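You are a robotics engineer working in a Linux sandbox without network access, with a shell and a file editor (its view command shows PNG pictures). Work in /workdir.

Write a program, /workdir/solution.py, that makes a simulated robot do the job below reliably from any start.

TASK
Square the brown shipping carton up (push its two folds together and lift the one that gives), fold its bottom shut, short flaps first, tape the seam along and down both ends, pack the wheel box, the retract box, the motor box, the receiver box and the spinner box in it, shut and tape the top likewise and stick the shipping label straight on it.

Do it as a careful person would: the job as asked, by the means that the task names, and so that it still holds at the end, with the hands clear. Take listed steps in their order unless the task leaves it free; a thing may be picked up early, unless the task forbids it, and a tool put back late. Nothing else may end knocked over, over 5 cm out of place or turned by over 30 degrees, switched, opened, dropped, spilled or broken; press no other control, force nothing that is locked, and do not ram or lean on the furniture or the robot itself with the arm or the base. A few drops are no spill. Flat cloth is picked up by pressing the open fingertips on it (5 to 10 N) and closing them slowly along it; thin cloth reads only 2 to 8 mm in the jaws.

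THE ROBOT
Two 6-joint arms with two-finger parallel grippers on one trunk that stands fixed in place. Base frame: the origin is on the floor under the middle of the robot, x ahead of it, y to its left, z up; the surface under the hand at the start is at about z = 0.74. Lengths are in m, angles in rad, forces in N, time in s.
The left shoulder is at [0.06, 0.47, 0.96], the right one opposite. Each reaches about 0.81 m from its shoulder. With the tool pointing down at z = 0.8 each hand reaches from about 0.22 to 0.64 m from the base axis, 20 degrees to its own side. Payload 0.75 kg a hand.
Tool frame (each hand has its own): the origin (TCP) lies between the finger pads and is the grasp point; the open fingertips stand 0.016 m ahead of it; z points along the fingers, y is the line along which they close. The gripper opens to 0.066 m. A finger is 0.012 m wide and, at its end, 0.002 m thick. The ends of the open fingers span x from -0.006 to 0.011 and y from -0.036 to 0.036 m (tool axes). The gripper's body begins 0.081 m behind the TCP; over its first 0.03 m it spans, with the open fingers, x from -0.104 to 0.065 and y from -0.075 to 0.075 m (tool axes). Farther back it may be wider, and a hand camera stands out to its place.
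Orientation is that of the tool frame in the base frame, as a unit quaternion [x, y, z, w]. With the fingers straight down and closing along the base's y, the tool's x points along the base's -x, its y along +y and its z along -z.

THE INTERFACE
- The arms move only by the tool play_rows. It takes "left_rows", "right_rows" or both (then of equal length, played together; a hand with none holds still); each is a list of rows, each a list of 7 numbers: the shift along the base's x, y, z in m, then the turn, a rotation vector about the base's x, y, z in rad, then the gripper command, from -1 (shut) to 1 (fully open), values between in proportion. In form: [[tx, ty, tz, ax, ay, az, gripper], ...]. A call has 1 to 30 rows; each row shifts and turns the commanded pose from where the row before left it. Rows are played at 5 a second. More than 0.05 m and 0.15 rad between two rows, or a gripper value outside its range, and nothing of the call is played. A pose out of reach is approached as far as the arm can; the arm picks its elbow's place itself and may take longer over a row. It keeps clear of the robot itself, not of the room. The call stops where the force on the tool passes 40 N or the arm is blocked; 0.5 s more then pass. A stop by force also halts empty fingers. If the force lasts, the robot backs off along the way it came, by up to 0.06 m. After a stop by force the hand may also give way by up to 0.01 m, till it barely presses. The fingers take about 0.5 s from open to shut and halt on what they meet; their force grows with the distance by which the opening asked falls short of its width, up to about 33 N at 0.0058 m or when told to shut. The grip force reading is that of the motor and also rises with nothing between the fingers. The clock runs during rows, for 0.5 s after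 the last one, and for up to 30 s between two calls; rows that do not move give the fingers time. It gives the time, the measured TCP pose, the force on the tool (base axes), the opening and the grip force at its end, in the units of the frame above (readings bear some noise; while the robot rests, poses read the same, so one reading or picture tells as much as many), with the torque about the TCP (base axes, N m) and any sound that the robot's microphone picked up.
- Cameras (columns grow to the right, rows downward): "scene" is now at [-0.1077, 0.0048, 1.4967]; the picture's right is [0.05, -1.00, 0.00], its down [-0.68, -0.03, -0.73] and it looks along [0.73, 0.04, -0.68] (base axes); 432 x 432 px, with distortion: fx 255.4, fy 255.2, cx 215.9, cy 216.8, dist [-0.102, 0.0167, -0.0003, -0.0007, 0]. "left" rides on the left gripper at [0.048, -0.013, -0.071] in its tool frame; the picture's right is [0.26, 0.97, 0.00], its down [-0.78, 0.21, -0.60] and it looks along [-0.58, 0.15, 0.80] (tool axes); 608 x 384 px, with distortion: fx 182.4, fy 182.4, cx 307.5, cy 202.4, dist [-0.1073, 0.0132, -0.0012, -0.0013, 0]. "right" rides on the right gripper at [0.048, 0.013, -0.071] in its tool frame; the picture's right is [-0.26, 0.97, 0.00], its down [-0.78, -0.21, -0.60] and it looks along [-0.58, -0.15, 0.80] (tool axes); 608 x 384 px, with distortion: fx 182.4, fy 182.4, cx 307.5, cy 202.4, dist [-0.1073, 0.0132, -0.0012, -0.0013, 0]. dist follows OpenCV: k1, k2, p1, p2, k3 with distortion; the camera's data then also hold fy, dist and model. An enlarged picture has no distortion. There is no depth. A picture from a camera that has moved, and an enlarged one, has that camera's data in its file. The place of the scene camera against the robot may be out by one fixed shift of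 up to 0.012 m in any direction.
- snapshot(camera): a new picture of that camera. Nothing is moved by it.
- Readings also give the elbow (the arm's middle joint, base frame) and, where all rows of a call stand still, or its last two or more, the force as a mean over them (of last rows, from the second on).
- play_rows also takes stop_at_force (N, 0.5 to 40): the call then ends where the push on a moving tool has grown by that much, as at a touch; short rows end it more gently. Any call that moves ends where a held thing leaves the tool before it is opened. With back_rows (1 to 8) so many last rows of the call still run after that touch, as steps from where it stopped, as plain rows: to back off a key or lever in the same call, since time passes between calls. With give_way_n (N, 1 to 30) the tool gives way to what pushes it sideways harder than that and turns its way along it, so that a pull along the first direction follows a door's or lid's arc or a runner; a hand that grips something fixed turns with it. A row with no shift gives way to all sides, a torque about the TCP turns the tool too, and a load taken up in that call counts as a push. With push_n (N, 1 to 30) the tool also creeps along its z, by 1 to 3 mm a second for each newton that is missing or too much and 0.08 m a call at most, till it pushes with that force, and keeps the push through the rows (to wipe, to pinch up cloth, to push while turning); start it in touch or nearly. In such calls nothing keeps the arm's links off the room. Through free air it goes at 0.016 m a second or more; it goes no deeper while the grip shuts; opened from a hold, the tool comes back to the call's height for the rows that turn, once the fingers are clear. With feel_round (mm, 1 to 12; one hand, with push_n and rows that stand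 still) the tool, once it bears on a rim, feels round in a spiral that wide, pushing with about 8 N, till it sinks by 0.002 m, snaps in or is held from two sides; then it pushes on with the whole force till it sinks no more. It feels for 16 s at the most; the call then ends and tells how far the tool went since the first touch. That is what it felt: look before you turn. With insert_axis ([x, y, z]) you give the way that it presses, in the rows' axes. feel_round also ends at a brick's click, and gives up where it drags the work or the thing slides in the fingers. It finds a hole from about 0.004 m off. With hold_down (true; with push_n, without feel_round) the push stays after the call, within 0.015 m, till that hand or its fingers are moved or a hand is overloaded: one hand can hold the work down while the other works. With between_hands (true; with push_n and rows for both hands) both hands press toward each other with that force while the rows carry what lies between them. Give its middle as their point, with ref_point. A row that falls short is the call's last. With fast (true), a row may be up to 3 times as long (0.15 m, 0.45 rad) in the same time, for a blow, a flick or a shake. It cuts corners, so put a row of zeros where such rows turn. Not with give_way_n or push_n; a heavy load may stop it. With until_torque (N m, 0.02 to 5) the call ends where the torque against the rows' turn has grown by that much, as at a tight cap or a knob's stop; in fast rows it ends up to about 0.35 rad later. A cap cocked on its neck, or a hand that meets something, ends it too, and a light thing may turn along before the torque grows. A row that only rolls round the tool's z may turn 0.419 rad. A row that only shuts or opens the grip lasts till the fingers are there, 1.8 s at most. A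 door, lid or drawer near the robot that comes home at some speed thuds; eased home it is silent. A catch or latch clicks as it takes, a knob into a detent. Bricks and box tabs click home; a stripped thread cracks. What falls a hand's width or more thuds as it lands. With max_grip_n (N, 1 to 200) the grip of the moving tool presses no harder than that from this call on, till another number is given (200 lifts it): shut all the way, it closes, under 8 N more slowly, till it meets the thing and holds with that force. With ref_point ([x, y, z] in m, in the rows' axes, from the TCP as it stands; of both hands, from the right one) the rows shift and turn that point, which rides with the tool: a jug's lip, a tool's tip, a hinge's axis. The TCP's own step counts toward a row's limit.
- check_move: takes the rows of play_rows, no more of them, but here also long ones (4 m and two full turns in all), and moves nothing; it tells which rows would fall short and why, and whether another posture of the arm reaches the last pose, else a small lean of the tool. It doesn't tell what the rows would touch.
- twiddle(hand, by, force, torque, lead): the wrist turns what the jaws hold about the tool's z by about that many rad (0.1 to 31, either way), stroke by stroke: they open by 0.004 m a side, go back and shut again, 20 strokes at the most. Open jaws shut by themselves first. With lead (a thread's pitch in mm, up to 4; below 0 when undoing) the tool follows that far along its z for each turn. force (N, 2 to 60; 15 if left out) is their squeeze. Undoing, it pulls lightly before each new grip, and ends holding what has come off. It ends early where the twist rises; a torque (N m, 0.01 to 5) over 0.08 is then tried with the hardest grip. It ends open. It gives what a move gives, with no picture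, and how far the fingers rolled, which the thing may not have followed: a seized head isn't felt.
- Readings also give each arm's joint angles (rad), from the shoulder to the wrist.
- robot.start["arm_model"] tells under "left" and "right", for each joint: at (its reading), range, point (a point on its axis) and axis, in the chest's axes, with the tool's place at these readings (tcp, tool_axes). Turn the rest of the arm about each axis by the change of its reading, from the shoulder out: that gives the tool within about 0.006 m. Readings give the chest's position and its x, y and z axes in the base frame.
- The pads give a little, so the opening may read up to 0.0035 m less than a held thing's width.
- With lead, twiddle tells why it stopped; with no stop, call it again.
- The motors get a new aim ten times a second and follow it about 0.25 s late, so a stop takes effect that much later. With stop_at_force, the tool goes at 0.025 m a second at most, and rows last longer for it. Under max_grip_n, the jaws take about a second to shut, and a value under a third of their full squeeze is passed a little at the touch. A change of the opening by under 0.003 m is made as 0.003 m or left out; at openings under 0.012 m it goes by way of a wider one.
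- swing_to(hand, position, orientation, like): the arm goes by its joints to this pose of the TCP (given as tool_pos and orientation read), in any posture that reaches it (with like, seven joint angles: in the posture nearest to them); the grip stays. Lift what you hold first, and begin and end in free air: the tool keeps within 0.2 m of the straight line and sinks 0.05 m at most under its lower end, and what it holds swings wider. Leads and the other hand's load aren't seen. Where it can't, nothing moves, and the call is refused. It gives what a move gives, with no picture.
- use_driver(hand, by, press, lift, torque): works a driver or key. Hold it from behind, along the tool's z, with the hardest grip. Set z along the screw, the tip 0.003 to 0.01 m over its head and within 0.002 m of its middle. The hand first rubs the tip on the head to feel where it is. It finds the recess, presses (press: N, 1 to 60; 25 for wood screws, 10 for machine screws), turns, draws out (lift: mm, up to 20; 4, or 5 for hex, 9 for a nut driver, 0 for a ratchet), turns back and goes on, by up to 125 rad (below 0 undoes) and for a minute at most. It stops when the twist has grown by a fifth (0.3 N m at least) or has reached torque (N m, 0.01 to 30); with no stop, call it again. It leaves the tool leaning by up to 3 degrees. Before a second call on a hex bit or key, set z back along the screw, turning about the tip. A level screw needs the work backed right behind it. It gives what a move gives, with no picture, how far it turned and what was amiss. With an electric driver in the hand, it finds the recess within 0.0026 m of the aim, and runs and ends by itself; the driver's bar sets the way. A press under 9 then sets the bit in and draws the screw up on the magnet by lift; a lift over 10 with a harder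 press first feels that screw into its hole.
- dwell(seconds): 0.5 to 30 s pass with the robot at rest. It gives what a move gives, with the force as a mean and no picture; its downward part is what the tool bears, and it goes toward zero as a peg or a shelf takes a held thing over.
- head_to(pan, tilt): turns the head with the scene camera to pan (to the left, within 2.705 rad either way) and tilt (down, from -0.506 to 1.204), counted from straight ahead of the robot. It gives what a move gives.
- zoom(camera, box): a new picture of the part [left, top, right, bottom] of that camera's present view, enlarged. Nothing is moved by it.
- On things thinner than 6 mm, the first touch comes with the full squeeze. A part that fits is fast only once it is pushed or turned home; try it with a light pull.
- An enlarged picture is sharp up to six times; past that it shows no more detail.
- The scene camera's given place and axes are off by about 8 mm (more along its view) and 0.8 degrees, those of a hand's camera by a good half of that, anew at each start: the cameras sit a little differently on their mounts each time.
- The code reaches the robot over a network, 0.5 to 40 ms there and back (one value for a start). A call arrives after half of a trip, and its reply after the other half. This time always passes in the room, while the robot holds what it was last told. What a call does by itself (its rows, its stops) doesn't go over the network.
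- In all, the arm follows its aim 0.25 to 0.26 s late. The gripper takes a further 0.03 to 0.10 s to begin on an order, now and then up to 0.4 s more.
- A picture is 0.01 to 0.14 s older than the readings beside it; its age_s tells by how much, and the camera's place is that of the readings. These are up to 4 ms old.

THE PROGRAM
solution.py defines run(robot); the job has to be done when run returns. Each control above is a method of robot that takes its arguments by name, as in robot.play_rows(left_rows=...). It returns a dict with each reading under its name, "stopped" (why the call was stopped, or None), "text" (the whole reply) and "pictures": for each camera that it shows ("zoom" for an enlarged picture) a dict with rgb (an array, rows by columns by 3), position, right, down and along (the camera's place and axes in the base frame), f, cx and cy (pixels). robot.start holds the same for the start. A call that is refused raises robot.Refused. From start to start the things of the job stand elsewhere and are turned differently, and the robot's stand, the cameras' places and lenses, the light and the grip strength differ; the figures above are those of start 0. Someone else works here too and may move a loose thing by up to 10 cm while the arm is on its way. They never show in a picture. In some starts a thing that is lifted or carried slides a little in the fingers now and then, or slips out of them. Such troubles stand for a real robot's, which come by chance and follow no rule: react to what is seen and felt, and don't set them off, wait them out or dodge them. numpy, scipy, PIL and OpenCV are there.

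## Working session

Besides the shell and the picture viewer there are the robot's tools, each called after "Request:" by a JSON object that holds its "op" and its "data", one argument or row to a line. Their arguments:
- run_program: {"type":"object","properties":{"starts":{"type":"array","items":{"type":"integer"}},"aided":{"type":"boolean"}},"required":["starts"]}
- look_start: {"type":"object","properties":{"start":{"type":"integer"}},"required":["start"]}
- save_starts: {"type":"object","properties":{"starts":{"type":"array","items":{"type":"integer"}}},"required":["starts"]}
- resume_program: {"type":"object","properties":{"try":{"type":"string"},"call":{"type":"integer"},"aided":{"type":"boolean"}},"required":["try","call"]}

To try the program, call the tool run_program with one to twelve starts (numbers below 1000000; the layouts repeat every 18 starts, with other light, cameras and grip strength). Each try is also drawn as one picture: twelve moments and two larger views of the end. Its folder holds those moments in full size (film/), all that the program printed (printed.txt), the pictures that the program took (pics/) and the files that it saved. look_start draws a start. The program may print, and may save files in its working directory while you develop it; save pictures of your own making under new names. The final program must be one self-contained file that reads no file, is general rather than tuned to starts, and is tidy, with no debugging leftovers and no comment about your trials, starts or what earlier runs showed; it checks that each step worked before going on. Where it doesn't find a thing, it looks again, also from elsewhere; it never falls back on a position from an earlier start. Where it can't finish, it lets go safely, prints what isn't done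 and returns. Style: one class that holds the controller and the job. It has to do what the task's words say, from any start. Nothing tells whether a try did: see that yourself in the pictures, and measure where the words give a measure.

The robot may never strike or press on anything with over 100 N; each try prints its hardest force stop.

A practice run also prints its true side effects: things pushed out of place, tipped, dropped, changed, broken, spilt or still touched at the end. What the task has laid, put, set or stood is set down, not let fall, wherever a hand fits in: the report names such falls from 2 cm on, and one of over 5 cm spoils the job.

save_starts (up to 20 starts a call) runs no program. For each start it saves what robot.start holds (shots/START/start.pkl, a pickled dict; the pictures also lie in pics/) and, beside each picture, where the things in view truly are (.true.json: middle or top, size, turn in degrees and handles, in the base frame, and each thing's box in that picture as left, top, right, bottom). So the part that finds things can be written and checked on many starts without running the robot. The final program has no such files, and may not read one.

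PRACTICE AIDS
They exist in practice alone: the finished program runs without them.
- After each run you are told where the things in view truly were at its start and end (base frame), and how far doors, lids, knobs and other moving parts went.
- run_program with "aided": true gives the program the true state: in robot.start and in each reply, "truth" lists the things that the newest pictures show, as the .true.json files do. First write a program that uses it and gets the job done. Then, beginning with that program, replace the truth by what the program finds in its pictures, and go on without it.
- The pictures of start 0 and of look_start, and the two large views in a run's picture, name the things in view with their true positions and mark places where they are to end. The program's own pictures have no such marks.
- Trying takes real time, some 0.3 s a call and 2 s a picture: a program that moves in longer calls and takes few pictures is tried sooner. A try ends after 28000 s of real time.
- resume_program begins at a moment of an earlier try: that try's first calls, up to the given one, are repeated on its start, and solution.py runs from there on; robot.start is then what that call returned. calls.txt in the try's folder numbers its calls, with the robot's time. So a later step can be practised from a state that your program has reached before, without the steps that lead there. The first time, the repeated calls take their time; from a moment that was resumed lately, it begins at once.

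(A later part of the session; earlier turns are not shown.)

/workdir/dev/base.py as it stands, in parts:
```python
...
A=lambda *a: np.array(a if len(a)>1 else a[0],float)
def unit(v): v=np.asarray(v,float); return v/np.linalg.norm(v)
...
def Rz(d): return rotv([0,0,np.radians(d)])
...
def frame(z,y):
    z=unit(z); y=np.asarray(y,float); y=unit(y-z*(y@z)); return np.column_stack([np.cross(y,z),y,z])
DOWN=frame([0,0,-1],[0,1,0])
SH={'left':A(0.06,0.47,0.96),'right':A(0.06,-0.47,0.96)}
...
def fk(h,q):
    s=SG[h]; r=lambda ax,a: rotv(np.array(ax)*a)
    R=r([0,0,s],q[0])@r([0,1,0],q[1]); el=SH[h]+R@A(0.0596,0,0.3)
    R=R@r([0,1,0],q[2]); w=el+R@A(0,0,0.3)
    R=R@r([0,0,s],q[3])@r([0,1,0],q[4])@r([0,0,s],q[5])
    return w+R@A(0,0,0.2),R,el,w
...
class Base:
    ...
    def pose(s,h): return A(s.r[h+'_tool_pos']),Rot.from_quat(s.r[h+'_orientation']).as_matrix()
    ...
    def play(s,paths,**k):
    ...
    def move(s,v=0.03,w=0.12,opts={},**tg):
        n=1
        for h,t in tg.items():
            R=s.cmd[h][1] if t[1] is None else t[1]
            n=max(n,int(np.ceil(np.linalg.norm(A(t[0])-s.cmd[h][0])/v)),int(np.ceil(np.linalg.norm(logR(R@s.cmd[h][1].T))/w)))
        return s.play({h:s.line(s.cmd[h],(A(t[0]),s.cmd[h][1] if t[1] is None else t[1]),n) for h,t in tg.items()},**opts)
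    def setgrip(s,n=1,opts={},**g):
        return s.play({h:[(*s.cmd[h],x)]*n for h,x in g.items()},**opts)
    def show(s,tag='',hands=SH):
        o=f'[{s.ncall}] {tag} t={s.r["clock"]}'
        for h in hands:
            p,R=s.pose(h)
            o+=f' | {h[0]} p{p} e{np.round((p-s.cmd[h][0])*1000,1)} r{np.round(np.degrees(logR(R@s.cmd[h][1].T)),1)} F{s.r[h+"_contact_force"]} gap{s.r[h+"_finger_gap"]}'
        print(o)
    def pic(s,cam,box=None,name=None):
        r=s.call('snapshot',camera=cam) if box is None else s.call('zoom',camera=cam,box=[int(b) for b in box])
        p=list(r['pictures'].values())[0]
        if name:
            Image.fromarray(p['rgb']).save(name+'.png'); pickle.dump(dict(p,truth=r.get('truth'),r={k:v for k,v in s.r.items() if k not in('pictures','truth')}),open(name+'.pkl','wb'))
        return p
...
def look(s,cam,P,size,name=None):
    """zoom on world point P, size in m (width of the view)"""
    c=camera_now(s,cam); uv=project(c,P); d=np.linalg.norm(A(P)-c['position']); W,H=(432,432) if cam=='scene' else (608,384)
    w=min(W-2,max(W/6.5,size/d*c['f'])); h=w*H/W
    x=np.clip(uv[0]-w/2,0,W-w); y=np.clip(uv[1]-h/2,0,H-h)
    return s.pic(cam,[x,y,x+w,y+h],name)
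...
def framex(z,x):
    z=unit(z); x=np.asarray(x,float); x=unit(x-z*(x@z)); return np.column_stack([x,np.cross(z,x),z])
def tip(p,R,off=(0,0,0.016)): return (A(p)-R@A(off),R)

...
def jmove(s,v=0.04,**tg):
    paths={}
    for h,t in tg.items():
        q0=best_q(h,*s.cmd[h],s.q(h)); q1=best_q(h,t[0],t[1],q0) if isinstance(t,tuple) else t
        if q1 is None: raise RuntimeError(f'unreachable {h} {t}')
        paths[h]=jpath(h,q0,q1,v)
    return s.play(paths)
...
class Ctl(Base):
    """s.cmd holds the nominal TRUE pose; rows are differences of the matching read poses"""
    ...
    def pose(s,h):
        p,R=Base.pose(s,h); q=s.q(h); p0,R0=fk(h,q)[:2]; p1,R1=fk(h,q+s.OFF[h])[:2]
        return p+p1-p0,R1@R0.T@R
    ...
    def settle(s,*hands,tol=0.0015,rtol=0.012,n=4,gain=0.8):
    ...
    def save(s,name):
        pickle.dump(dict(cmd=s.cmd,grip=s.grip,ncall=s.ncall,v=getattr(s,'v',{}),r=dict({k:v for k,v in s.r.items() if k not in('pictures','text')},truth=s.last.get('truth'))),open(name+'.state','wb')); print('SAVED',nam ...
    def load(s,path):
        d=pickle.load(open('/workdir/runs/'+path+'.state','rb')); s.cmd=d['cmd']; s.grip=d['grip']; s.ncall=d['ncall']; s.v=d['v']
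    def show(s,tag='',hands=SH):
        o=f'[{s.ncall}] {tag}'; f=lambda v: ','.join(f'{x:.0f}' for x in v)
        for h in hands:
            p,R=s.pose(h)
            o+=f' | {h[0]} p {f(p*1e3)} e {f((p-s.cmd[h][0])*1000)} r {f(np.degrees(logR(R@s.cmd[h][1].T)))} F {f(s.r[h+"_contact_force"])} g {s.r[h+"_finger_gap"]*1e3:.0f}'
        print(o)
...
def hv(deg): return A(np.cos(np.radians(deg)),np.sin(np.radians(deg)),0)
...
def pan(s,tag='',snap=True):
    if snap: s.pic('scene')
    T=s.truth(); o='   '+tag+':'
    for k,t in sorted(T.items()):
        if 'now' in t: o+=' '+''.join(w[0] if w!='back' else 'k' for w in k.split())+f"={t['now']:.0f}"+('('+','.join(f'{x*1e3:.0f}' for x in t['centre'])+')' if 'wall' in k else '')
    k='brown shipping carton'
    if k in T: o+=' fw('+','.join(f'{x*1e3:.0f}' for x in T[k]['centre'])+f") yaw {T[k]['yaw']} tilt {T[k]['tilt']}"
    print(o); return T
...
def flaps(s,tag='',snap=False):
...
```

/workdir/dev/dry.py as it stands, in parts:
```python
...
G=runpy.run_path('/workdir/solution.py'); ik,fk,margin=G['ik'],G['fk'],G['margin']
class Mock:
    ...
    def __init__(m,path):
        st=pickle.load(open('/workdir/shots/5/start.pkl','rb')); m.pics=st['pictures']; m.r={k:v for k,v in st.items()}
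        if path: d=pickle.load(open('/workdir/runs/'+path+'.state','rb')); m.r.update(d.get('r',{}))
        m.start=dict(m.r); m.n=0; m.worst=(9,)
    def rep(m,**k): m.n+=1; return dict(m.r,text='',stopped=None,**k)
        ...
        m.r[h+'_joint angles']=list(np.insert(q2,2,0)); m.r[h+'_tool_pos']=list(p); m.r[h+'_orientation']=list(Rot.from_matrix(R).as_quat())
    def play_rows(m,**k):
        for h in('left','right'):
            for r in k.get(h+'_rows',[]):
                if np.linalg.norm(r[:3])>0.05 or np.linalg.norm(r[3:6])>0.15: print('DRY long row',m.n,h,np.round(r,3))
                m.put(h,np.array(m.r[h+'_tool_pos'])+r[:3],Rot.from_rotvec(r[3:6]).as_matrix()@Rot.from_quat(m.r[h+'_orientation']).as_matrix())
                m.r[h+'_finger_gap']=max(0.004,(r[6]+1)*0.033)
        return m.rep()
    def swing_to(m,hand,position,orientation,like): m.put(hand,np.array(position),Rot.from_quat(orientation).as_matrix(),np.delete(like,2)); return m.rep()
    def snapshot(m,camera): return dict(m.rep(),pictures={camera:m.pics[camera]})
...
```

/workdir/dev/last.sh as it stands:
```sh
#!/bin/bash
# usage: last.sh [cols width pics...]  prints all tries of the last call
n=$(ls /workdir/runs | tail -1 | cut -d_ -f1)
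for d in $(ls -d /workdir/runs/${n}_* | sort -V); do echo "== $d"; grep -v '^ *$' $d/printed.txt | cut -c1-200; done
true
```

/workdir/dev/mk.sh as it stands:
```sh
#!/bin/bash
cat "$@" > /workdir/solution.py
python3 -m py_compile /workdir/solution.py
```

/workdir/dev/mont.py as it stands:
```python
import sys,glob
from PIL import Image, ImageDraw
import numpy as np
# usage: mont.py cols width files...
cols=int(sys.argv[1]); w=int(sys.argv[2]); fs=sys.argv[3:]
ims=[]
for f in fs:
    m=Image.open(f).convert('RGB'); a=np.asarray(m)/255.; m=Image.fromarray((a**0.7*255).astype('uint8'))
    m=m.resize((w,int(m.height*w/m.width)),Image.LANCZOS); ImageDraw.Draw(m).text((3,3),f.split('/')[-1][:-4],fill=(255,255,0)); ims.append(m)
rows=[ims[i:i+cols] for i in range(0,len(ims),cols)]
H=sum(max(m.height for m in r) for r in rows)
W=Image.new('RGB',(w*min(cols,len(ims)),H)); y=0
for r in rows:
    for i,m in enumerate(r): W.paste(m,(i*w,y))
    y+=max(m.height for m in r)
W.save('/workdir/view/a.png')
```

View /workdir/view/a.png

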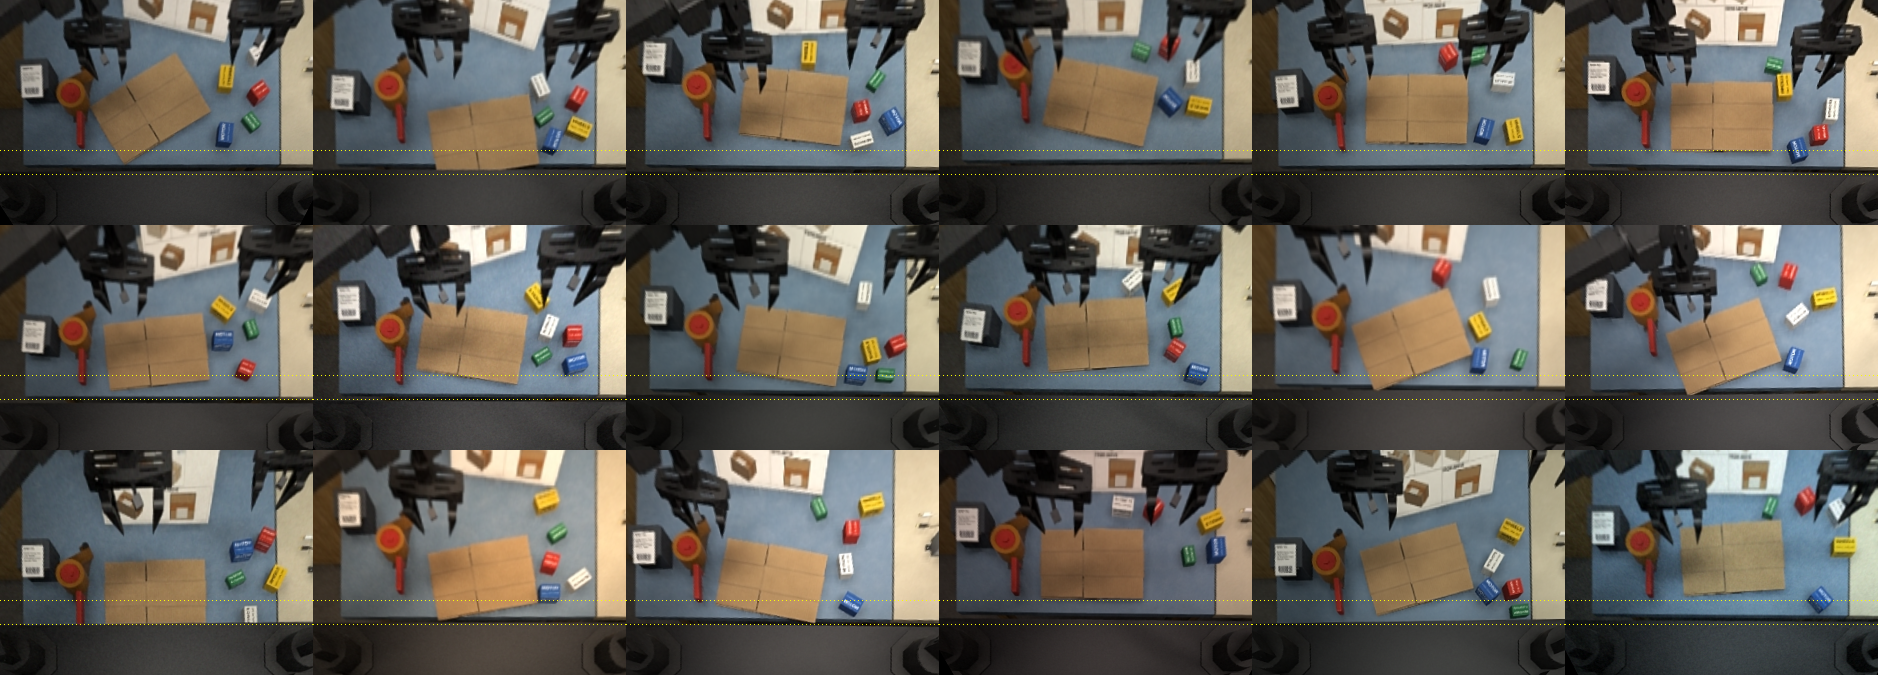

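```bash
cd /workdir/dev; cat >> base.py <<'E'
def tool(lean,x=None,y=None):
    """lean: horizontal vector from tip toward wrist, its length in degrees"""
    a=np.linalg.norm(lean); z=-(Z*np.cos(np.radians(a))+(lean/a if a else 0)*np.sin(np.radians(a)))
    return framex(z,x) if x is not None else frame(z,y)
def boxpts(x,y,z,step=0.015):
    g=[np.linspace(a,b,max(2,int((b-a)/step)+1)) for a,b in (x,y,z)]; P=np.stack(np.meshgrid(*g,indexing='ij'),-1).reshape(-1,3); return P
GRIP=np.vstack([boxpts((-0.025,0.025),(-0.075,0.075),(-0.111,-0.081)),boxpts((-0.104,-0.06),(-0.022,0.022),(-0.13,-0.085)),boxpts((0.03,0.065),(-0.03,0.03),(-0.095,-0.06)),boxpts((-0.032,0.032),(-0.032,0.032),(-0.22,-0.11))])
def armpts(h,q,gap=0.0):
    p,R,el,w=fk(h,q); F=np.vstack([boxpts((-0.006-k*0.2,0.011+k*0.2),(sg*gap/2-0.003-k*0.3*(sg<0),sg*gap/2+0.003+k*0.3*(sg>0)),(0.016-k,0.0161-k)) for sg in(-1,1) for k in np.arange(0,0.1,0.015)])
    u=unit(el-w); a=unit(np.cross(u,Z)); b=np.cross(u,a)
    C=np.array([w+u*t+0.03*(a*np.cos(f)+b*np.sin(f)) for t in np.arange(0,0.31,0.02) for f in np.arange(8)*np.pi/4])
    return np.vstack([p+np.vstack([GRIP,F])@R.T,C])
E
python3 - <<'E'
s=open('dry.py').read()
s=s.replace("""                m.r[h+'_finger_gap']=max(0.004,(r[6]+1)*0.033)
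""","""                m.r[h+'_finger_gap']=max(0.004,(r[6]+1)*0.033)
                m.check()
""").replace("""        for h in('left','right'):
            for r in k.get(h+'_rows',[]):
""","""        for i in range(30):
            for h,r in [(h,k[h+'_rows'][i]) for h in('left','right') if len(k.get(h+'_rows',[]))>i]:
""").replace("    def play_rows","""    def check(m):
        from scipy.spatial import cKDTree
        P={h:G['armpts'](h,np.delete(m.r[h+'_joint angles'],2)+G['Ctl'].OFF[h],m.r[h+'_finger_gap']) for h in('left','right')}
        d=cKDTree(P['left']).query(P['right'])[0].min()
        if d<0.025 and (m.worst[0]>d+0.005 or m.worst[1]!=m.n): print('DRY near',m.n,round(d,3)); m.worst=(d,m.n)
    def play_rows""").replace("m.worst=(9,)","m.worst=(9,0)")
open('dry.py','w').write(s)
E
cat > st.py <<'E'
def shortpose(c,d,zh,al,r=0.06,off=0.004):
    o={}; w=np.cross(Z,d); a=np.radians(al)
    for h,k in (('left',1),('right',-1)):
        e=d*k; R=tool(e*(12 if k>0 else 20)+w*k*np.interp(al,[0,70],[18 if k>0 else 8,0]),x=-e)
        o[h]=tip(c+e*(0.12-r*np.sin(a)+off*np.cos(a))+Z*(zh+r*np.cos(a)+off*np.sin(a)),R,(0.008,0,0.016))
    return o
def longpose(c,d,zh,al,r=0.06,off=0.004):
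    o={}; w=np.cross(Z,d); a=np.radians(al)
    for h,k in (('left',1),('right',-1)):
        e=w*k; R=tool(e*30 if k>0 else e*25-d*25,x=-e)
        o[h]=tip(c+e*(0.085-r*np.sin(a)+off*np.cos(a))+Z*(zh+r*np.cos(a)+off*np.sin(a)),R,(0.005,0,0.016))
    return o
def arc(s,f,a0,a1,hands=SH,**k):
    n=max(1,int(abs(a1-a0)/10)); P=[f(a,**k) for a in np.linspace(a0,a1,n+1)[1:]]
    s.play({h:[p[h] for p in P] for h in hands})
E
cat > e12.py <<'E'
def main(robot):
    s=Ctl(robot); s.grip['left']=s.grip['right']=-1; s.ncall=62; a=0.06
    def hands(c,ae,ph,z,lean=0):
        e,u=hv(ae),hv(ae+ph); n=hv(ae+ph+90); d=0.12*e+(0.085-a)*u-0.002*n
        return dict(left=tip(c-d+Z*z,tool(-u*lean,x=-u)),right=tip(c+d+Z*z,tool(u*lean*0,x=-u)))
    if 'dry' in os.getcwd(): jmove(s,**hands(A(0.39,0.03,0),-90,90,0.98))
    s.cmd=hands(A(0.39,0.03,0),-90,90,0.98)
    c=A(0.39,0.05,0); psi=35; d=hv(psi); w=np.cross(Z,d)
    for t in (0.33,0.66,1): s.move(**hands(A(0.39,0.03,0)*(1-t)+c*t,-90+(psi-90)*t,90,0.985))
    s.move(**hands(c,psi-180,90,0.975)); s.setgrip(3,left=0.3,right=0.3); s.show('turned'); T=flaps(s,'',True)
    s.move(**hands(c,psi-180,90,1.025,20)); s.grip['left']=s.grip['right']=-1
    if 'inside' in T and 'dry' not in os.getcwd(): c=A(T['inside']['top'])*A(1,1,0); d=hv(T['inside']['yaw']+180); w=np.cross(Z,d)
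    s.v=dict(c=c,d=d)
    sp=lambda al,**k: shortpose(c,d,0.9227,al,**k); lp=lambda al,**k: longpose(c,d,0.9267,al,**k)
    jmove(s,**sp(0,r=0.105,off=0.025)); s.move(**sp(0,off=0.02)); s.settle(*SH,tol=0.003); s.show('pre'); s.save('pre_short')
    arc(s,sp,0,135); flaps(s,'135',True); arc(s,sp,135,40,off=0.015); s.move(**sp(0,r=0.105,off=0.02)); flaps(s,'rel')
    jmove(s,**lp(0,r=0.105,off=0.03)); s.move(**lp(0,off=0.02)); s.settle(*SH,tol=0.003); s.save('pre_long'); flaps(s,'',True)
    for a0,a1 in ((0,20),(20,40),(40,60),(60,80),(80,100)):
        arc(s,lp,a0,a1); s.show(a1); flaps(s)
        if a1 in (40,100): look(s,'scene',c+Z*0.9,0.5,f'a{a1}'); s.pic('scene')
    s.save('long')
E
./mk.sh base.py st.py e12.py; python3 dry.py
```

```text
DRY 20 left q [0.89 0.05 1.84 0.06 0.71 3.  ] [0.89 0.08 1.81 0.06 0.7  3.  ]
DRY 24 left q [0.89 0.08 1.81 0.06 0.7  3.  ] [0.89 0.11 1.8  0.06 0.68 3.01]
DRY 24 left q [0.89 0.11 1.8  0.06 0.68 3.01] [0.89 0.14 1.79 0.06 0.67 3.01]
DRY 25 left q [0.89 0.14 1.79 0.06 0.67 3.01] [0.89 0.17 1.78 0.06 0.64 3.01]
DRY near 25 0.022
DRY near 25 0.016
DRY near 26 0.015
dry ok
```

```bash
cd /workdir/dev; sed -i 's/R=tool(e\*30 if k>0 else e\*25-d\*25,x=-e)/R=tool(e*38,x=-d) if k>0 else tool(e*28-d*25,x=-e)/; s/def longpose(c,d,zh,al,r=0.06/def longpose(c,d,zh,al,r=0.057/' st.py; ./mk.sh base.py st.py e12.py; python3 dry.py
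```

```text
dry ok
```

Request:
{"op": "resume_program", "data": {
  "try": "017_start5",
  "call": 62,
  "aided": true
}}

```text
start 5: the program ran to its end; ended at 110 s after 34 calls; force stops 1, the hardest at 43 N; side effects: spares carton right bottom is still touched; picture: runs/019_start5/film.png
truly, at the start (base frame, m): wheel box middle [0.549, -0.226, 0.755], turned 5.0 degrees; brown shipping carton inside top [0.39, 0.105, 0.828], turned -90.0 degrees; retract box middle [0.455, -0.412, 0.756], turned -5.0 degrees; motor box middle [0.296, -0.28, 0.76], turned 18.0 degrees; receiver box middle [0.636, -0.187, 0.752], turned 76.0 degrees; spinner box middle [0.356, -0.363, 0.761], turned -173.0 degrees; shipping label middle [0.52, 0.465, 0.815], turned -90.0 degrees; brown shipping carton left wall middle [0.435, 0.14, 0.749], turned to 2.0 degrees (shut 90.0, open 0.0); brown shipping carton left bottom flap middle [0.345, 0.14, 0.749], turned to 0.0 degrees (shut 90.0, open 0.0); brown shipping carton front bottom flap middle [0.341, 0.105, 0.742], turned to 0.0 degrees (shut 90.0, open 0.0); brown shipping carton left top flap middle [0.525, 0.14, 0.749], turned to 0.0 degrees (shut 90.0, open 0.0); red tape gun middle [0.454, 0.33, 0.769], turned 0.0 degrees; brown shipping carton back bottom flap middle [0.341, -0.065, 0.752], turned to 0.0 degrees (shut 90.0, open 0.0); brown shipping carton back wall middle [0.435, -0.065, 0.752], turned to 178.0 degrees (shut 90.0, open 0.0); brown shipping carton back top flap middle [0.529, -0.065, 0.752], turned to 0.0 degrees (shut 90.0, open 0.0); label feeder middle [0.546, 0.465, 0.777], turned -90.0 degrees
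truly, at the end (base frame, m): brown shipping carton middle [0.382, 0.078, 0.876], turned -136.0 degrees; wheel box middle [0.549, -0.226, 0.755], turned 5.0 degrees; brown shipping carton inside top [0.442, 0.016, 0.921], turned -136.0 degrees; retract box middle [0.455, -0.412, 0.756], turned -5.0 degrees; motor box middle [0.296, -0.28, 0.76], turned 18.0 degrees; receiver box middle [0.636, -0.187, 0.752], turned 76.0 degrees; spinner box middle [0.356, -0.363, 0.761], turned -173.0 degrees; shipping label middle [0.52, 0.465, 0.815], turned -90.0 degrees; brown shipping carton front bottom flap middle [0.382, 0.077, 0.97], turned to 1.5 degrees (shut 90.0, open 0.0); brown shipping carton right bottom flap middle [0.371, -0.057, 0.955], turned to 42.2 degrees (shut 90.0, open 0.0); brown shipping carton back bottom flap middle [0.491, -0.06, 0.97], turned to -2.5 degrees (shut 90.0, open 0.0); brown shipping carton back wall middle [0.489, -0.058, 0.876], turned to 95.9 degrees (shut 90.0, open 0.0); brown shipping carton left bottom flap middle [0.521, 0.093, 0.966], turned to 3.8 degrees (shut 90.0, open 0.0); brown shipping carton right wall middle [0.348, -0.075, 0.876], turned to 84.1 degrees (shut 90.0, open 0.0); brown shipping carton left wall middle [0.523, 0.094, 0.876], turned to 84.1 degrees (shut 90.0, open 0.0); brown shipping carton front top flap middle [0.381, 0.078, 0.783], turned to -1.0 degrees (shut 90.0, open 0.0)
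truly, parts that move: brown shipping carton left wall turns from 90 (shut) to 0 (open) degrees: 2 at the start, 2 to 135 on the way, 84.1 at the end; brown shipping carton left bottom flap turns from 90 (shut) to 0 (open) degrees: 0 at the start, -0.7 to 4.6 on the way, 3.8 at the end; brown shipping carton front bottom flap turns from 90 (shut) to 0 (open) degrees: 0 at the start, -3 to 1.8 on the way, 1.5 at the end; brown shipping carton left top flap turns from 90 (shut) to 0 (open) degrees: 0 at the start, -1.6 to 0 on the way, -1.2 at the end; brown shipping carton back bottom flap turns from 90 (shut) to 0 (open) degrees: 0 at the start, -15.7 to 0 on the way, -2.5 at the end; brown shipping carton back wall turns from 90 (shut) to 0 (open) degrees: 178 at the start, 45 to 178 on the way, 95.9 at the end; brown shipping carton back top flap turns from 90 (shut) to 0 (open) degrees: 0 at the start, -5.9 to 0 on the way, -1.4 at the end; brown shipping carton right wall turns from 90 (shut) to 0 (open) degrees: 29.8 at the start, 12.2 to 135 on the way, 84.1 at the end
```

```bash
cd /workdir; dev/last.sh; cd runs/019*; python3 ../../dev/mont.py 3 450 a*.png
```

```text
== /workdir/runs/019_start5
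[67] turned | l p 472,141,997 e -4,1,6 r -0,-1,-0 F 4,-4,2 g 42 | r p 303,-43,1000 e -2,-3,9 r 1,-1,-0 F 2,5,3 g 42
   : kbf=-3 fbf=-0 lbf=-0 ltf=-1 lw=89 rbf=-1 in(393,54,921) yaw -146.0
[74] pre | l p 515,141,995 e -1,-1,-1 r 0,0,0 F 7,-4,-1 g 0 | r p 267,-33,995 e 0,0,-0 r 0,-0,-0 F -0,0,2 g 0
SAVED pre_short 74
   135: kbf=-6 fbf=-3 lbf=5 ltf=-1 lw=28 rbf=-2 rtf=1 in(446,120,921) yaw -97.0
   rel: kbf=-3 ktf=-1 fbf=-1 lbf=4 ltf=-1 lw=54 rbf=1 in(442,120,921) yaw -91.0
SAVED pre_long 85
   : kbf=-5 ktf=-3 fbf=-1 lbf=4 lw=85 rbf=66 rtf=1 in(438,2,953) yaw -122.0
[87] 20 | l p 352,124,991 e -1,2,-3 r 0,0,0 F -4,5,-2 g 0 | r p 421,-16,961 e -12,1,-31 r -3,3,1 F -5,-6,0 g 0
   : kbf=-5 ktf=-1 fbf=-1 lbf=4 lw=78 rbf=29 rtf=1 in(444,28,921) yaw -128.0
[88] 40 | l p 361,111,981 e -2,4,-4 r 0,1,0 F -4,5,-1 g 0 | r p 416,-4,953 e -7,-3,-30 r -3,2,1 F -5,-7,1 g 0
   : kbf=-5 ktf=-1 fbf=-1 lbf=4 lw=78 rbf=32 rtf=1 in(442,29,921) yaw -129.0
[92] 60 | l p 369,100,966 e -2,4,-5 r 1,0,-0 F -5,5,1 g 0 | r p 416,5,952 e 0,-5,-18 r -2,1,0 F -1,-4,11 g 0
   : kbf=-4 fbf=1 ftf=2 lbf=4 lw=80 rbf=35 in(437,30,921) yaw -131.0
[93] 80 | l p 372,93,948 e -3,3,-5 r 1,1,-0 F -7,8,3 g 0 | r p 424,7,952 e 12,-9,0 r -1,-1,-0 F 3,-3,26 g 0
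   : kbf=-3 fbf=2 ftf=-0 lbf=4 lw=83 rbf=37 in(440,24,921) yaw -133.0
  <94 play_rows> stopped in row 2 (right hand): the force on the tool passed its limit at 43 N (the readings are from after the stop); the commanded pose is now the measured one
STOP stopped in row 2 (right hand): the force on the tool passed its limit at 43 N (the readings are from after the stop); the commanded pose is now the measured one
[94] 100 | l p 374,88,939 e 0,0,0 r 0,0,0 F 0,-0,-1 g 0 | r p 431,8,952 e 0,0,0 r 0,0,0 F -1,-1,-1 g 0
   : kbf=-2 fbf=2 ftf=-1 lbf=4 lw=84 rbf=42 in(442,16,921) yaw -136.0
SAVED long 96
```

View /workdir/view/a.png

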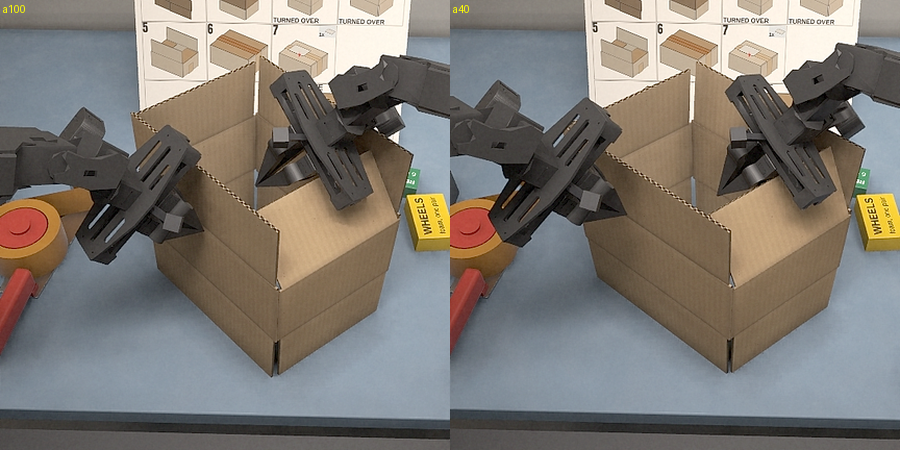

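```bash
cd /workdir/dev; cat > e13.py <<'E'
def main(robot):
    s=Ctl(robot); s.load('019_start5/pre_short'); c,d=s.v['c'],s.v['d']; print(c,d)
    pan(s,'pre'); flaps(s); look(s,'scene',c+Z*0.9,0.5,'a0'); s.pic('scene')
    sp=lambda al,**k: shortpose(c,d,0.9227,al,**k)
    for a0 in range(0,60,10):
        arc(s,sp,a0,a0+10); s.show(a0+10); flaps(s)
        if a0 in (10,30): look(s,'scene',c+Z*0.9,0.5,f'a{a0+10}'); s.pic('scene')
E
./mk.sh base.py st.py e13.py
```

```text
(no output)
```

Request:
{"op": "resume_program", "data": {
  "try": "019_start5",
  "call": 74,
  "aided": true
}}

```text
start 5: the program ran to its end; ended at 91 s after 14 calls; force stops 0; side effects: spares carton right bottom is still touched; spares carton left bottom is still touched; spares carton back bottom is still touched; picture: runs/020_start5/film.png
truly, at the start (base frame, m): wheel box middle [0.549, -0.226, 0.755], turned 5.0 degrees; brown shipping carton inside top [0.39, 0.105, 0.828], turned -90.0 degrees; retract box middle [0.455, -0.412, 0.756], turned -5.0 degrees; motor box middle [0.296, -0.28, 0.76], turned 18.0 degrees; receiver box middle [0.636, -0.187, 0.752], turned 76.0 degrees; spinner box middle [0.356, -0.363, 0.761], turned -173.0 degrees; shipping label middle [0.52, 0.465, 0.815], turned -90.0 degrees; brown shipping carton left wall middle [0.435, 0.14, 0.749], turned to 2.0 degrees (shut 90.0, open 0.0); brown shipping carton left bottom flap middle [0.345, 0.14, 0.749], turned to 0.0 degrees (shut 90.0, open 0.0); brown shipping carton front bottom flap middle [0.341, 0.105, 0.742], turned to 0.0 degrees (shut 90.0, open 0.0); brown shipping carton left top flap middle [0.525, 0.14, 0.749], turned to 0.0 degrees (shut 90.0, open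 0.0); red tape gun middle [0.454, 0.33, 0.769], turned 0.0 degrees; brown shipping carton back bottom flap middle [0.341, -0.065, 0.752], turned to 0.0 degrees (shut 90.0, open 0.0); brown shipping carton back wall middle [0.435, -0.065, 0.752], turned to 178.0 degrees (shut 90.0, open 0.0); brown shipping carton back top flap middle [0.529, -0.065, 0.752], turned to 0.0 degrees (shut 90.0, open 0.0); label feeder middle [0.546, 0.465, 0.777], turned -90.0 degrees
truly, at the end (base frame, m): brown shipping carton middle [0.364, 0.135, 0.876], turned -106.0 degrees; wheel box middle [0.549, -0.226, 0.755], turned 5.0 degrees; brown shipping carton inside top [0.448, 0.111, 0.921], turned -106.0 degrees; retract box middle [0.455, -0.412, 0.756], turned -5.0 degrees; motor box middle [0.296, -0.28, 0.76], turned 18.0 degrees; receiver box middle [0.636, -0.187, 0.752], turned 76.0 degrees; spinner box middle [0.356, -0.363, 0.761], turned -173.0 degrees; shipping label middle [0.52, 0.465, 0.815], turned -90.0 degrees; brown shipping carton right bottom flap middle [0.362, -0.061, 0.966], turned to 3.1 degrees (shut 90.0, open 0.0); brown shipping carton left bottom flap middle [0.426, 0.169, 0.966], turned to 4.9 degrees (shut 90.0, open 0.0); brown shipping carton front bottom flap middle [0.362, 0.135, 0.97], turned to -2.6 degrees (shut 90.0, open 0.0); brown shipping carton back bottom flap middle [0.428, -0.027, 0.97], turned to -4.3 degrees (shut 90.0, open 0.0); brown shipping carton right wall middle [0.359, -0.062, 0.876], turned to 35.6 degrees (shut 90.0, open 0.0); brown shipping carton left wall middle [0.43, 0.17, 0.876], turned to 35.6 degrees (shut 90.0, open 0.0); brown shipping carton back wall middle [0.425, -0.026, 0.876], turned to 144.4 degrees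 (shut 90.0, open 0.0); brown shipping carton right top flap middle [0.36, -0.061, 0.787], turned to 1.1 degrees (shut 90.0, open 0.0)
truly, parts that move: brown shipping carton left wall turns from 90 (shut) to 0 (open) degrees: 2 at the start, 2 to 89.7 on the way, 35.6 at the end; brown shipping carton left bottom flap turns from 90 (shut) to 0 (open) degrees: 0 at the start, -0.7 to 17.5 on the way, 4.9 at the end; brown shipping carton front bottom flap turns from 90 (shut) to 0 (open) degrees: 0 at the start, -2.8 to 0 on the way, -2.6 at the end; brown shipping carton left top flap turns from 90 (shut) to 0 (open) degrees: 0 at the start, -1.4 to 0 on the way, -1.3 at the end; brown shipping carton back bottom flap turns from 90 (shut) to 0 (open) degrees: 0 at the start, -4.3 to 0 on the way, -4.3 at the end; brown shipping carton back wall turns from 90 (shut) to 0 (open) degrees: 178 at the start, 90.3 to 178 on the way, 144.4 at the end; brown shipping carton back top flap turns from 90 (shut) to 0 (open) degrees: 0 at the start, 0 to 0 on the way, 0 at the end; brown shipping carton right bottom flap turns from 90 (shut) to 0 (open) degrees: 0.9 at the start, -2.3 to 12.1 on the way, 3.1 at the end
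```

```bash
cd /workdir; dev/last.sh; cd runs/020*; python3 ../../dev/mont.py 3 450 a*.png
```

```text
== /workdir/runs/020_start5
[0.393 0.054 0.   ] [0.829  0.5592 0.    ]
   pre: kbf=-3 kw=91(439,-20,876) fbf=-0 lbf=-0 ltf=-1 lw=89(492,121,876) rbf=-1 rtf=1 rw=89(291,-15,876) fw(344,126,876) yaw -146.0 tilt 90
   : kbf=-3 fbf=-0 lbf=-0 ltf=-1 lw=89 rbf=-1 rtf=1 in(393,54,921) yaw -146.0
[79] 10 | l p 499,130,996 e 5,3,-0 r -0,-0,1 F 12,-6,0 g 0 | r p 285,-19,990 e -4,-1,-5 r -0,1,0 F -6,-9,-1 g 0
   : kbf=-3 fbf=-0 lbf=6 ltf=-1 lw=88 rbf=6 rtf=1 in(396,56,921) yaw -146.0
[80] 20 | l p 496,134,999 e 10,13,5 r -0,-1,2 F 0,4,-3 g 0 | r p 290,-10,988 e -7,2,-5 r -0,1,1 F -6,-11,-2 g 0
   : kbf=-3 fbf=-0 lbf=10 ltf=-1 lw=88 rbf=11 rtf=1 in(401,57,921) yaw -145.0
[83] 30 | l p 489,130,1005 e 11,16,14 r -1,-2,2 F -6,9,-3 g 0 | r p 295,-4,984 e -10,2,-5 r 0,1,1 F -6,-9,-1 g 0
   : kbf=-3 fbf=-1 lbf=18 lw=79 rbf=12 rtf=1 in(417,66,921) yaw -140.0
[84] 40 | l p 473,113,998 e 1,4,13 r -1,-1,1 F -9,8,-3 g 0 | r p 307,-0,979 e -5,1,-5 r -0,1,0 F -5,-8,-2 g 0
   : kbf=-3 fbf=-3 lbf=6 lw=46 rbf=4 rtf=1 in(432,115,921) yaw -114.0
[87] 50 | l p 468,110,993 e 3,6,15 r -1,-2,1 F -8,10,-2 g 0 | r p 314,4,971 e -5,1,-5 r -0,1,0 F -6,-8,-2 g 0
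   : kbf=-4 fbf=-3 lbf=6 lw=41 rbf=4 rtf=1 in(441,114,921) yaw -110.0
[88] 60 | l p 462,105,984 e 2,5,14 r -1,-1,0 F -9,11,-2 g 0 | r p 320,8,964 e -4,0,-5 r -0,0,0 F -5,-9,-2 g 0
   : kbf=-4 fbf=-3 lbf=5 lw=36 rbf=3 rtf=1 in(448,111,921) yaw -106.0
```

View /workdir/view/a.png

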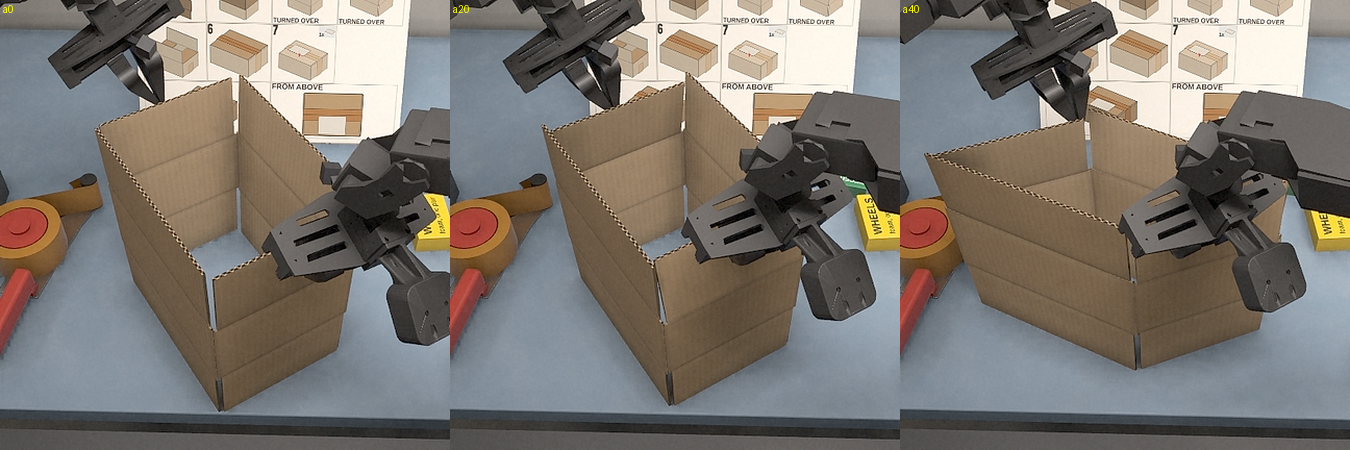

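```bash
cd /workdir/dev; cat > st.py <<'E'
def longpose(c,d,zh,al,r=0.057,off=0.004,sl=0.0):
    o={}; w=np.cross(Z,d); a=np.radians(al)
    for h,k in (('left',1),('right',-1)):
        e=w*k; R=tool(e*38,x=-d) if k>0 else tool(e*30-d*18,y=-d)
        if k<0 and R[2,0]<0: R=R@Rz(180)
        o[h]=tip(c+d*sl+e*(0.085-r*np.sin(a)+off*np.cos(a))+Z*(zh+r*np.cos(a)+off*np.sin(a)),R,(0.003,0,0.016))
    return o
def arc(s,f,a0,a1,hands=SH,**k):
    n=max(1,int(abs(a1-a0)/10)); P=[f(a,**k) for a in np.linspace(a0,a1,n+1)[1:]]
    s.play({h:[p[h] for p in P] for h in hands})
DRY='dry' in os.getcwd()
E
cat > e14.py <<'E'
def main(robot):
    s=Ctl(robot); s.load('018_start5/short'); s.cmd={h:s.pose(h) for h in SH}
    c0=A(0.379,0.036,0); c=A(0.39,0.05,0); psi=35
    def hold(c,psi,z):
        d=hv(psi); w=np.cross(Z,d); return tip(c+w*0.087+Z*z,tool(d*10,x=-d))
    s.grip['left']=0.2
    jmove(s,right=(A(0.33,-0.25,1.08),DOWN),left=hold(c0,90,1.04)); s.settle('left',tol=0.003); s.move(left=hold(c0,90,0.982)); s.setgrip(3,left=-1); s.show('g')
    s.move(left=hold(c0,90,1.025)); s.pic('scene'); flaps(s,'up')
    for t in (0.33,0.66,1): s.move(left=hold(c0*(1-t)+c*t,90+(psi-90)*t,1.025))
    s.move(v=0.012,left=hold(c,psi,0.982)); s.setgrip(3,left=0.2); s.move(left=hold(c,psi,1.06)); T=flaps(s,'turned',True)
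    d=hv(psi)
    if not DRY: c=A(T['inside']['top'])*A(1,1,0); d=hv(T['inside']['yaw']+180)
    s.v=dict(c=c,d=d); s.grip['left']=-1; s.grip['right']=0.3
    lp=lambda al,**k: longpose(c,d,0.9267,al,**k)
    jmove(s,**lp(0,r=0.115,off=0.035)); s.move(**lp(0,off=0.025)); s.settle(*SH,tol=0.003); s.save('pre_long'); flaps(s,'',True)
    for a0,a1 in ((0,10),(10,20),(20,40),(40,60),(60,80),(80,100)):
        arc(s,lp,a0,a1); s.show(a1); flaps(s)
        if a1 in (20,60,100): look(s,'scene',c+Z*0.9,0.5,f'a{a1}'); s.pic('scene')
    s.save('long')
E
./mk.sh base.py st.py e14.py; python3 dry.py
```

```text
dry ok
```

Request:
{"op": "resume_program", "data": {
  "try": "018_start5",
  "call": 86,
  "aided": true
}}

```text
start 5: the program ran to its end; ended at 119 s after 29 calls; force stops 0; side effects: spares carton back bottom is still touched; spares carton front bottom is still touched; picture: runs/021_start5/film.png
truly, at the start (base frame, m): wheel box middle [0.549, -0.226, 0.755], turned 5.0 degrees; brown shipping carton inside top [0.39, 0.105, 0.828], turned -90.0 degrees; retract box middle [0.455, -0.412, 0.756], turned -5.0 degrees; motor box middle [0.296, -0.28, 0.76], turned 18.0 degrees; receiver box middle [0.636, -0.187, 0.752], turned 76.0 degrees; spinner box middle [0.356, -0.363, 0.761], turned -173.0 degrees; shipping label middle [0.52, 0.465, 0.815], turned -90.0 degrees; brown shipping carton left wall middle [0.435, 0.14, 0.749], turned to 2.0 degrees (shut 90.0, open 0.0); brown shipping carton left bottom flap middle [0.345, 0.14, 0.749], turned to 0.0 degrees (shut 90.0, open 0.0); brown shipping carton front bottom flap middle [0.341, 0.105, 0.742], turned to 0.0 degrees (shut 90.0, open 0.0); brown shipping carton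 left top flap middle [0.525, 0.14, 0.749], turned to 0.0 degrees (shut 90.0, open 0.0); red tape gun middle [0.454, 0.33, 0.769], turned 0.0 degrees; brown shipping carton back bottom flap middle [0.341, -0.065, 0.752], turned to 0.0 degrees (shut 90.0, open 0.0); brown shipping carton back wall middle [0.435, -0.065, 0.752], turned to 178.0 degrees (shut 90.0, open 0.0); brown shipping carton back top flap middle [0.529, -0.065, 0.752], turned to 0.0 degrees (shut 90.0, open 0.0); label feeder middle [0.546, 0.465, 0.777], turned -90.0 degrees
truly, at the end (base frame, m): brown shipping carton middle [0.361, 0.091, 0.876], turned -144.0 degrees; wheel box middle [0.549, -0.226, 0.755], turned 5.0 degrees; brown shipping carton inside top [0.411, 0.02, 0.921], turned -144.0 degrees; retract box middle [0.455, -0.412, 0.756], turned -5.0 degrees; motor box middle [0.296, -0.28, 0.76], turned 18.0 degrees; receiver box middle [0.636, -0.187, 0.752], turned 76.0 degrees; spinner box middle [0.356, -0.363, 0.761], turned -173.0 degrees; shipping label middle [0.52, 0.465, 0.815], turned -90.0 degrees; brown shipping carton front bottom flap middle [0.363, 0.087, 0.97], turned to 5.5 degrees (shut 90.0, open 0.0); brown shipping carton back bottom flap middle [0.46, -0.049, 0.97], turned to 3.3 degrees (shut 90.0, open 0.0); brown shipping carton back wall middle [0.462, -0.051, 0.876], turned to 90.4 degrees (shut 90.0, open 0.0); brown shipping carton left bottom flap middle [0.477, 0.068, 0.938], turned to 69.8 degrees (shut 90.0, open 0.0); brown shipping carton right bottom flap middle [0.345, -0.028, 0.939], turned to 67.9 degrees (shut 90.0, open 0.0); brown shipping carton left wall middle [0.51, 0.091, 0.876], turned to 89.6 degrees (shut 90.0, open 0.0); brown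 shipping carton right wall middle [0.312, -0.051, 0.876], turned to 89.6 degrees (shut 90.0, open 0.0); brown shipping carton front top flap middle [0.359, 0.094, 0.783], turned to -4.8 degrees (shut 90.0, open 0.0)
truly, parts that move: brown shipping carton left wall turns from 90 (shut) to 0 (open) degrees: 2 at the start, 2 to 89.8 on the way, 89.6 at the end; brown shipping carton left bottom flap turns from 90 (shut) to 0 (open) degrees: 0 at the start, 0 to 136.1 on the way, 69.8 at the end; brown shipping carton front bottom flap turns from 90 (shut) to 0 (open) degrees: 0 at the start, -3.4 to 6.5 on the way, 5.5 at the end; brown shipping carton left top flap turns from 90 (shut) to 0 (open) degrees: 0 at the start, -1.3 to 0 on the way, -1.3 at the end; brown shipping carton back bottom flap turns from 90 (shut) to 0 (open) degrees: 0 at the start, -2.8 to 6.1 on the way, 3.3 at the end; brown shipping carton back wall turns from 90 (shut) to 0 (open) degrees: 178 at the start, 90.2 to 178 on the way, 90.4 at the end; brown shipping carton back top flap turns from 90 (shut) to 0 (open) degrees: 0 at the start, 0 to 0 on the way, 0 at the end; brown shipping carton right bottom flap turns from 90 (shut) to 0 (open) degrees: -0.5 at the start, -0.5 to 133.3 on the way, 67.9 at the end
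```

```bash
cd /workdir; dev/last.sh; cd runs/021*; python3 ../../dev/mont.py 3 450 a20.png a60.png a100.png
```

```text
== /workdir/runs/021_start5
[91] g | l p 293,38,998 e 1,-0,-0 r 0,0,0 F 3,-5,3 g 2 | r p 333,-249,1090 e 3,1,10 r 1,3,1 F 5,5,1 g 0
   up: kbf=-3 fbf=-3 ftf=1 lbf=70 lw=87 rbf=68 in(379,37,956) yaw -90.0
   turned: kbf=-3 fbf=-0 ftf=1 lbf=70 lw=88 rbf=68 in(389,51,921) yaw -144.0
SAVED pre_long 104
   : kbf=-3 fbf=-0 ftf=1 lbf=70 lw=88 rbf=68 in(389,51,921) yaw -144.0
[106] 10 | l p 336,127,990 e -3,3,-6 r 1,0,0 F -6,8,0 g 0 | r p 446,-33,994 e 8,-9,-1 r -1,0,-1 F -6,-9,0 g 43
   : kbf=3 fbf=6 ftf=0 lbf=70 lw=90 rbf=68 in(386,50,921) yaw -146.0
[107] 20 | l p 342,121,990 e -3,4,-5 r 1,0,0 F -9,12,2 g 0 | r p 453,-35,993 e 21,-19,0 r -1,-1,-2 F 5,-4,3 g 43
   : kbf=6 fbf=6 ftf=-1 lbf=70 lw=90 rbf=68 in(390,43,921) yaw -147.0
[111] 40 | l p 351,109,981 e -4,7,-5 r 1,1,0 F -13,18,8 g 0 | r p 470,-43,988 e 48,-41,4 r -1,-3,-5 F 8,-11,5 g 43
   : kbf=6 fbf=6 ftf=-5 lbf=70 lw=90 rbf=68 in(400,32,921) yaw -146.0
  <112 play_rows> stopped in row 2 (right hand): the arm was blocked; the commanded pose is now the measured one
STOP stopped in row 2 (right hand): the arm was blocked; the commanded pose is now the measured one
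[112] 60 | l p 359,97,981 e 0,0,0 r 0,0,0 F -1,1,3 g 0 | r p 486,-57,980 e 0,0,0 r 0,0,0 F -3,-4,-3 g 43
   : kbf=3 fbf=6 ftf=-5 lbf=70 lw=90 rbf=68 in(411,20,921) yaw -144.0
ile "solution.py", line 271, in main
    arc(s,lp,a0,a1); s.show(a1); flaps(s)
    ~~~^^^^^^^^^^^^
  File "solution.py", line 253, in arc
    s.play({h:[p[h] for p in P] for h in hands})
    ~~~~~~^^^^^^^^^^^^^^^^^^^^^^^^^^^^^^^^^^^^^^
  File "solution.py", line 64, in play
    r=s.call('play_rows',**{h+'_rows':s.rows(h,p[i:i+30]) for h,p in paths.items()},**k)
  File "solution.py", line 45, in call
    r=getattr(s.robot,name)(**k); s.ncall+=1
           ~~~~~~~~~~~~^^
Refused: row 1 steps farther than a row can; nothing movedTraceback (most recent call last):
  File "/workdir/runs/021_start5/../../dev/mont.py", line 8, in <module>
    m=Image.open(f).convert('RGB'); a=np.asarray(m)/255.; m=Image.fromarray((a**0.7*255).astype('uint8'))
      ~~~~~~~~~~^^^
    fp = builtins.open(filename, "rb")
FileNotFoundError: [Errno 2] No such file or directory: 'a100.png'
```

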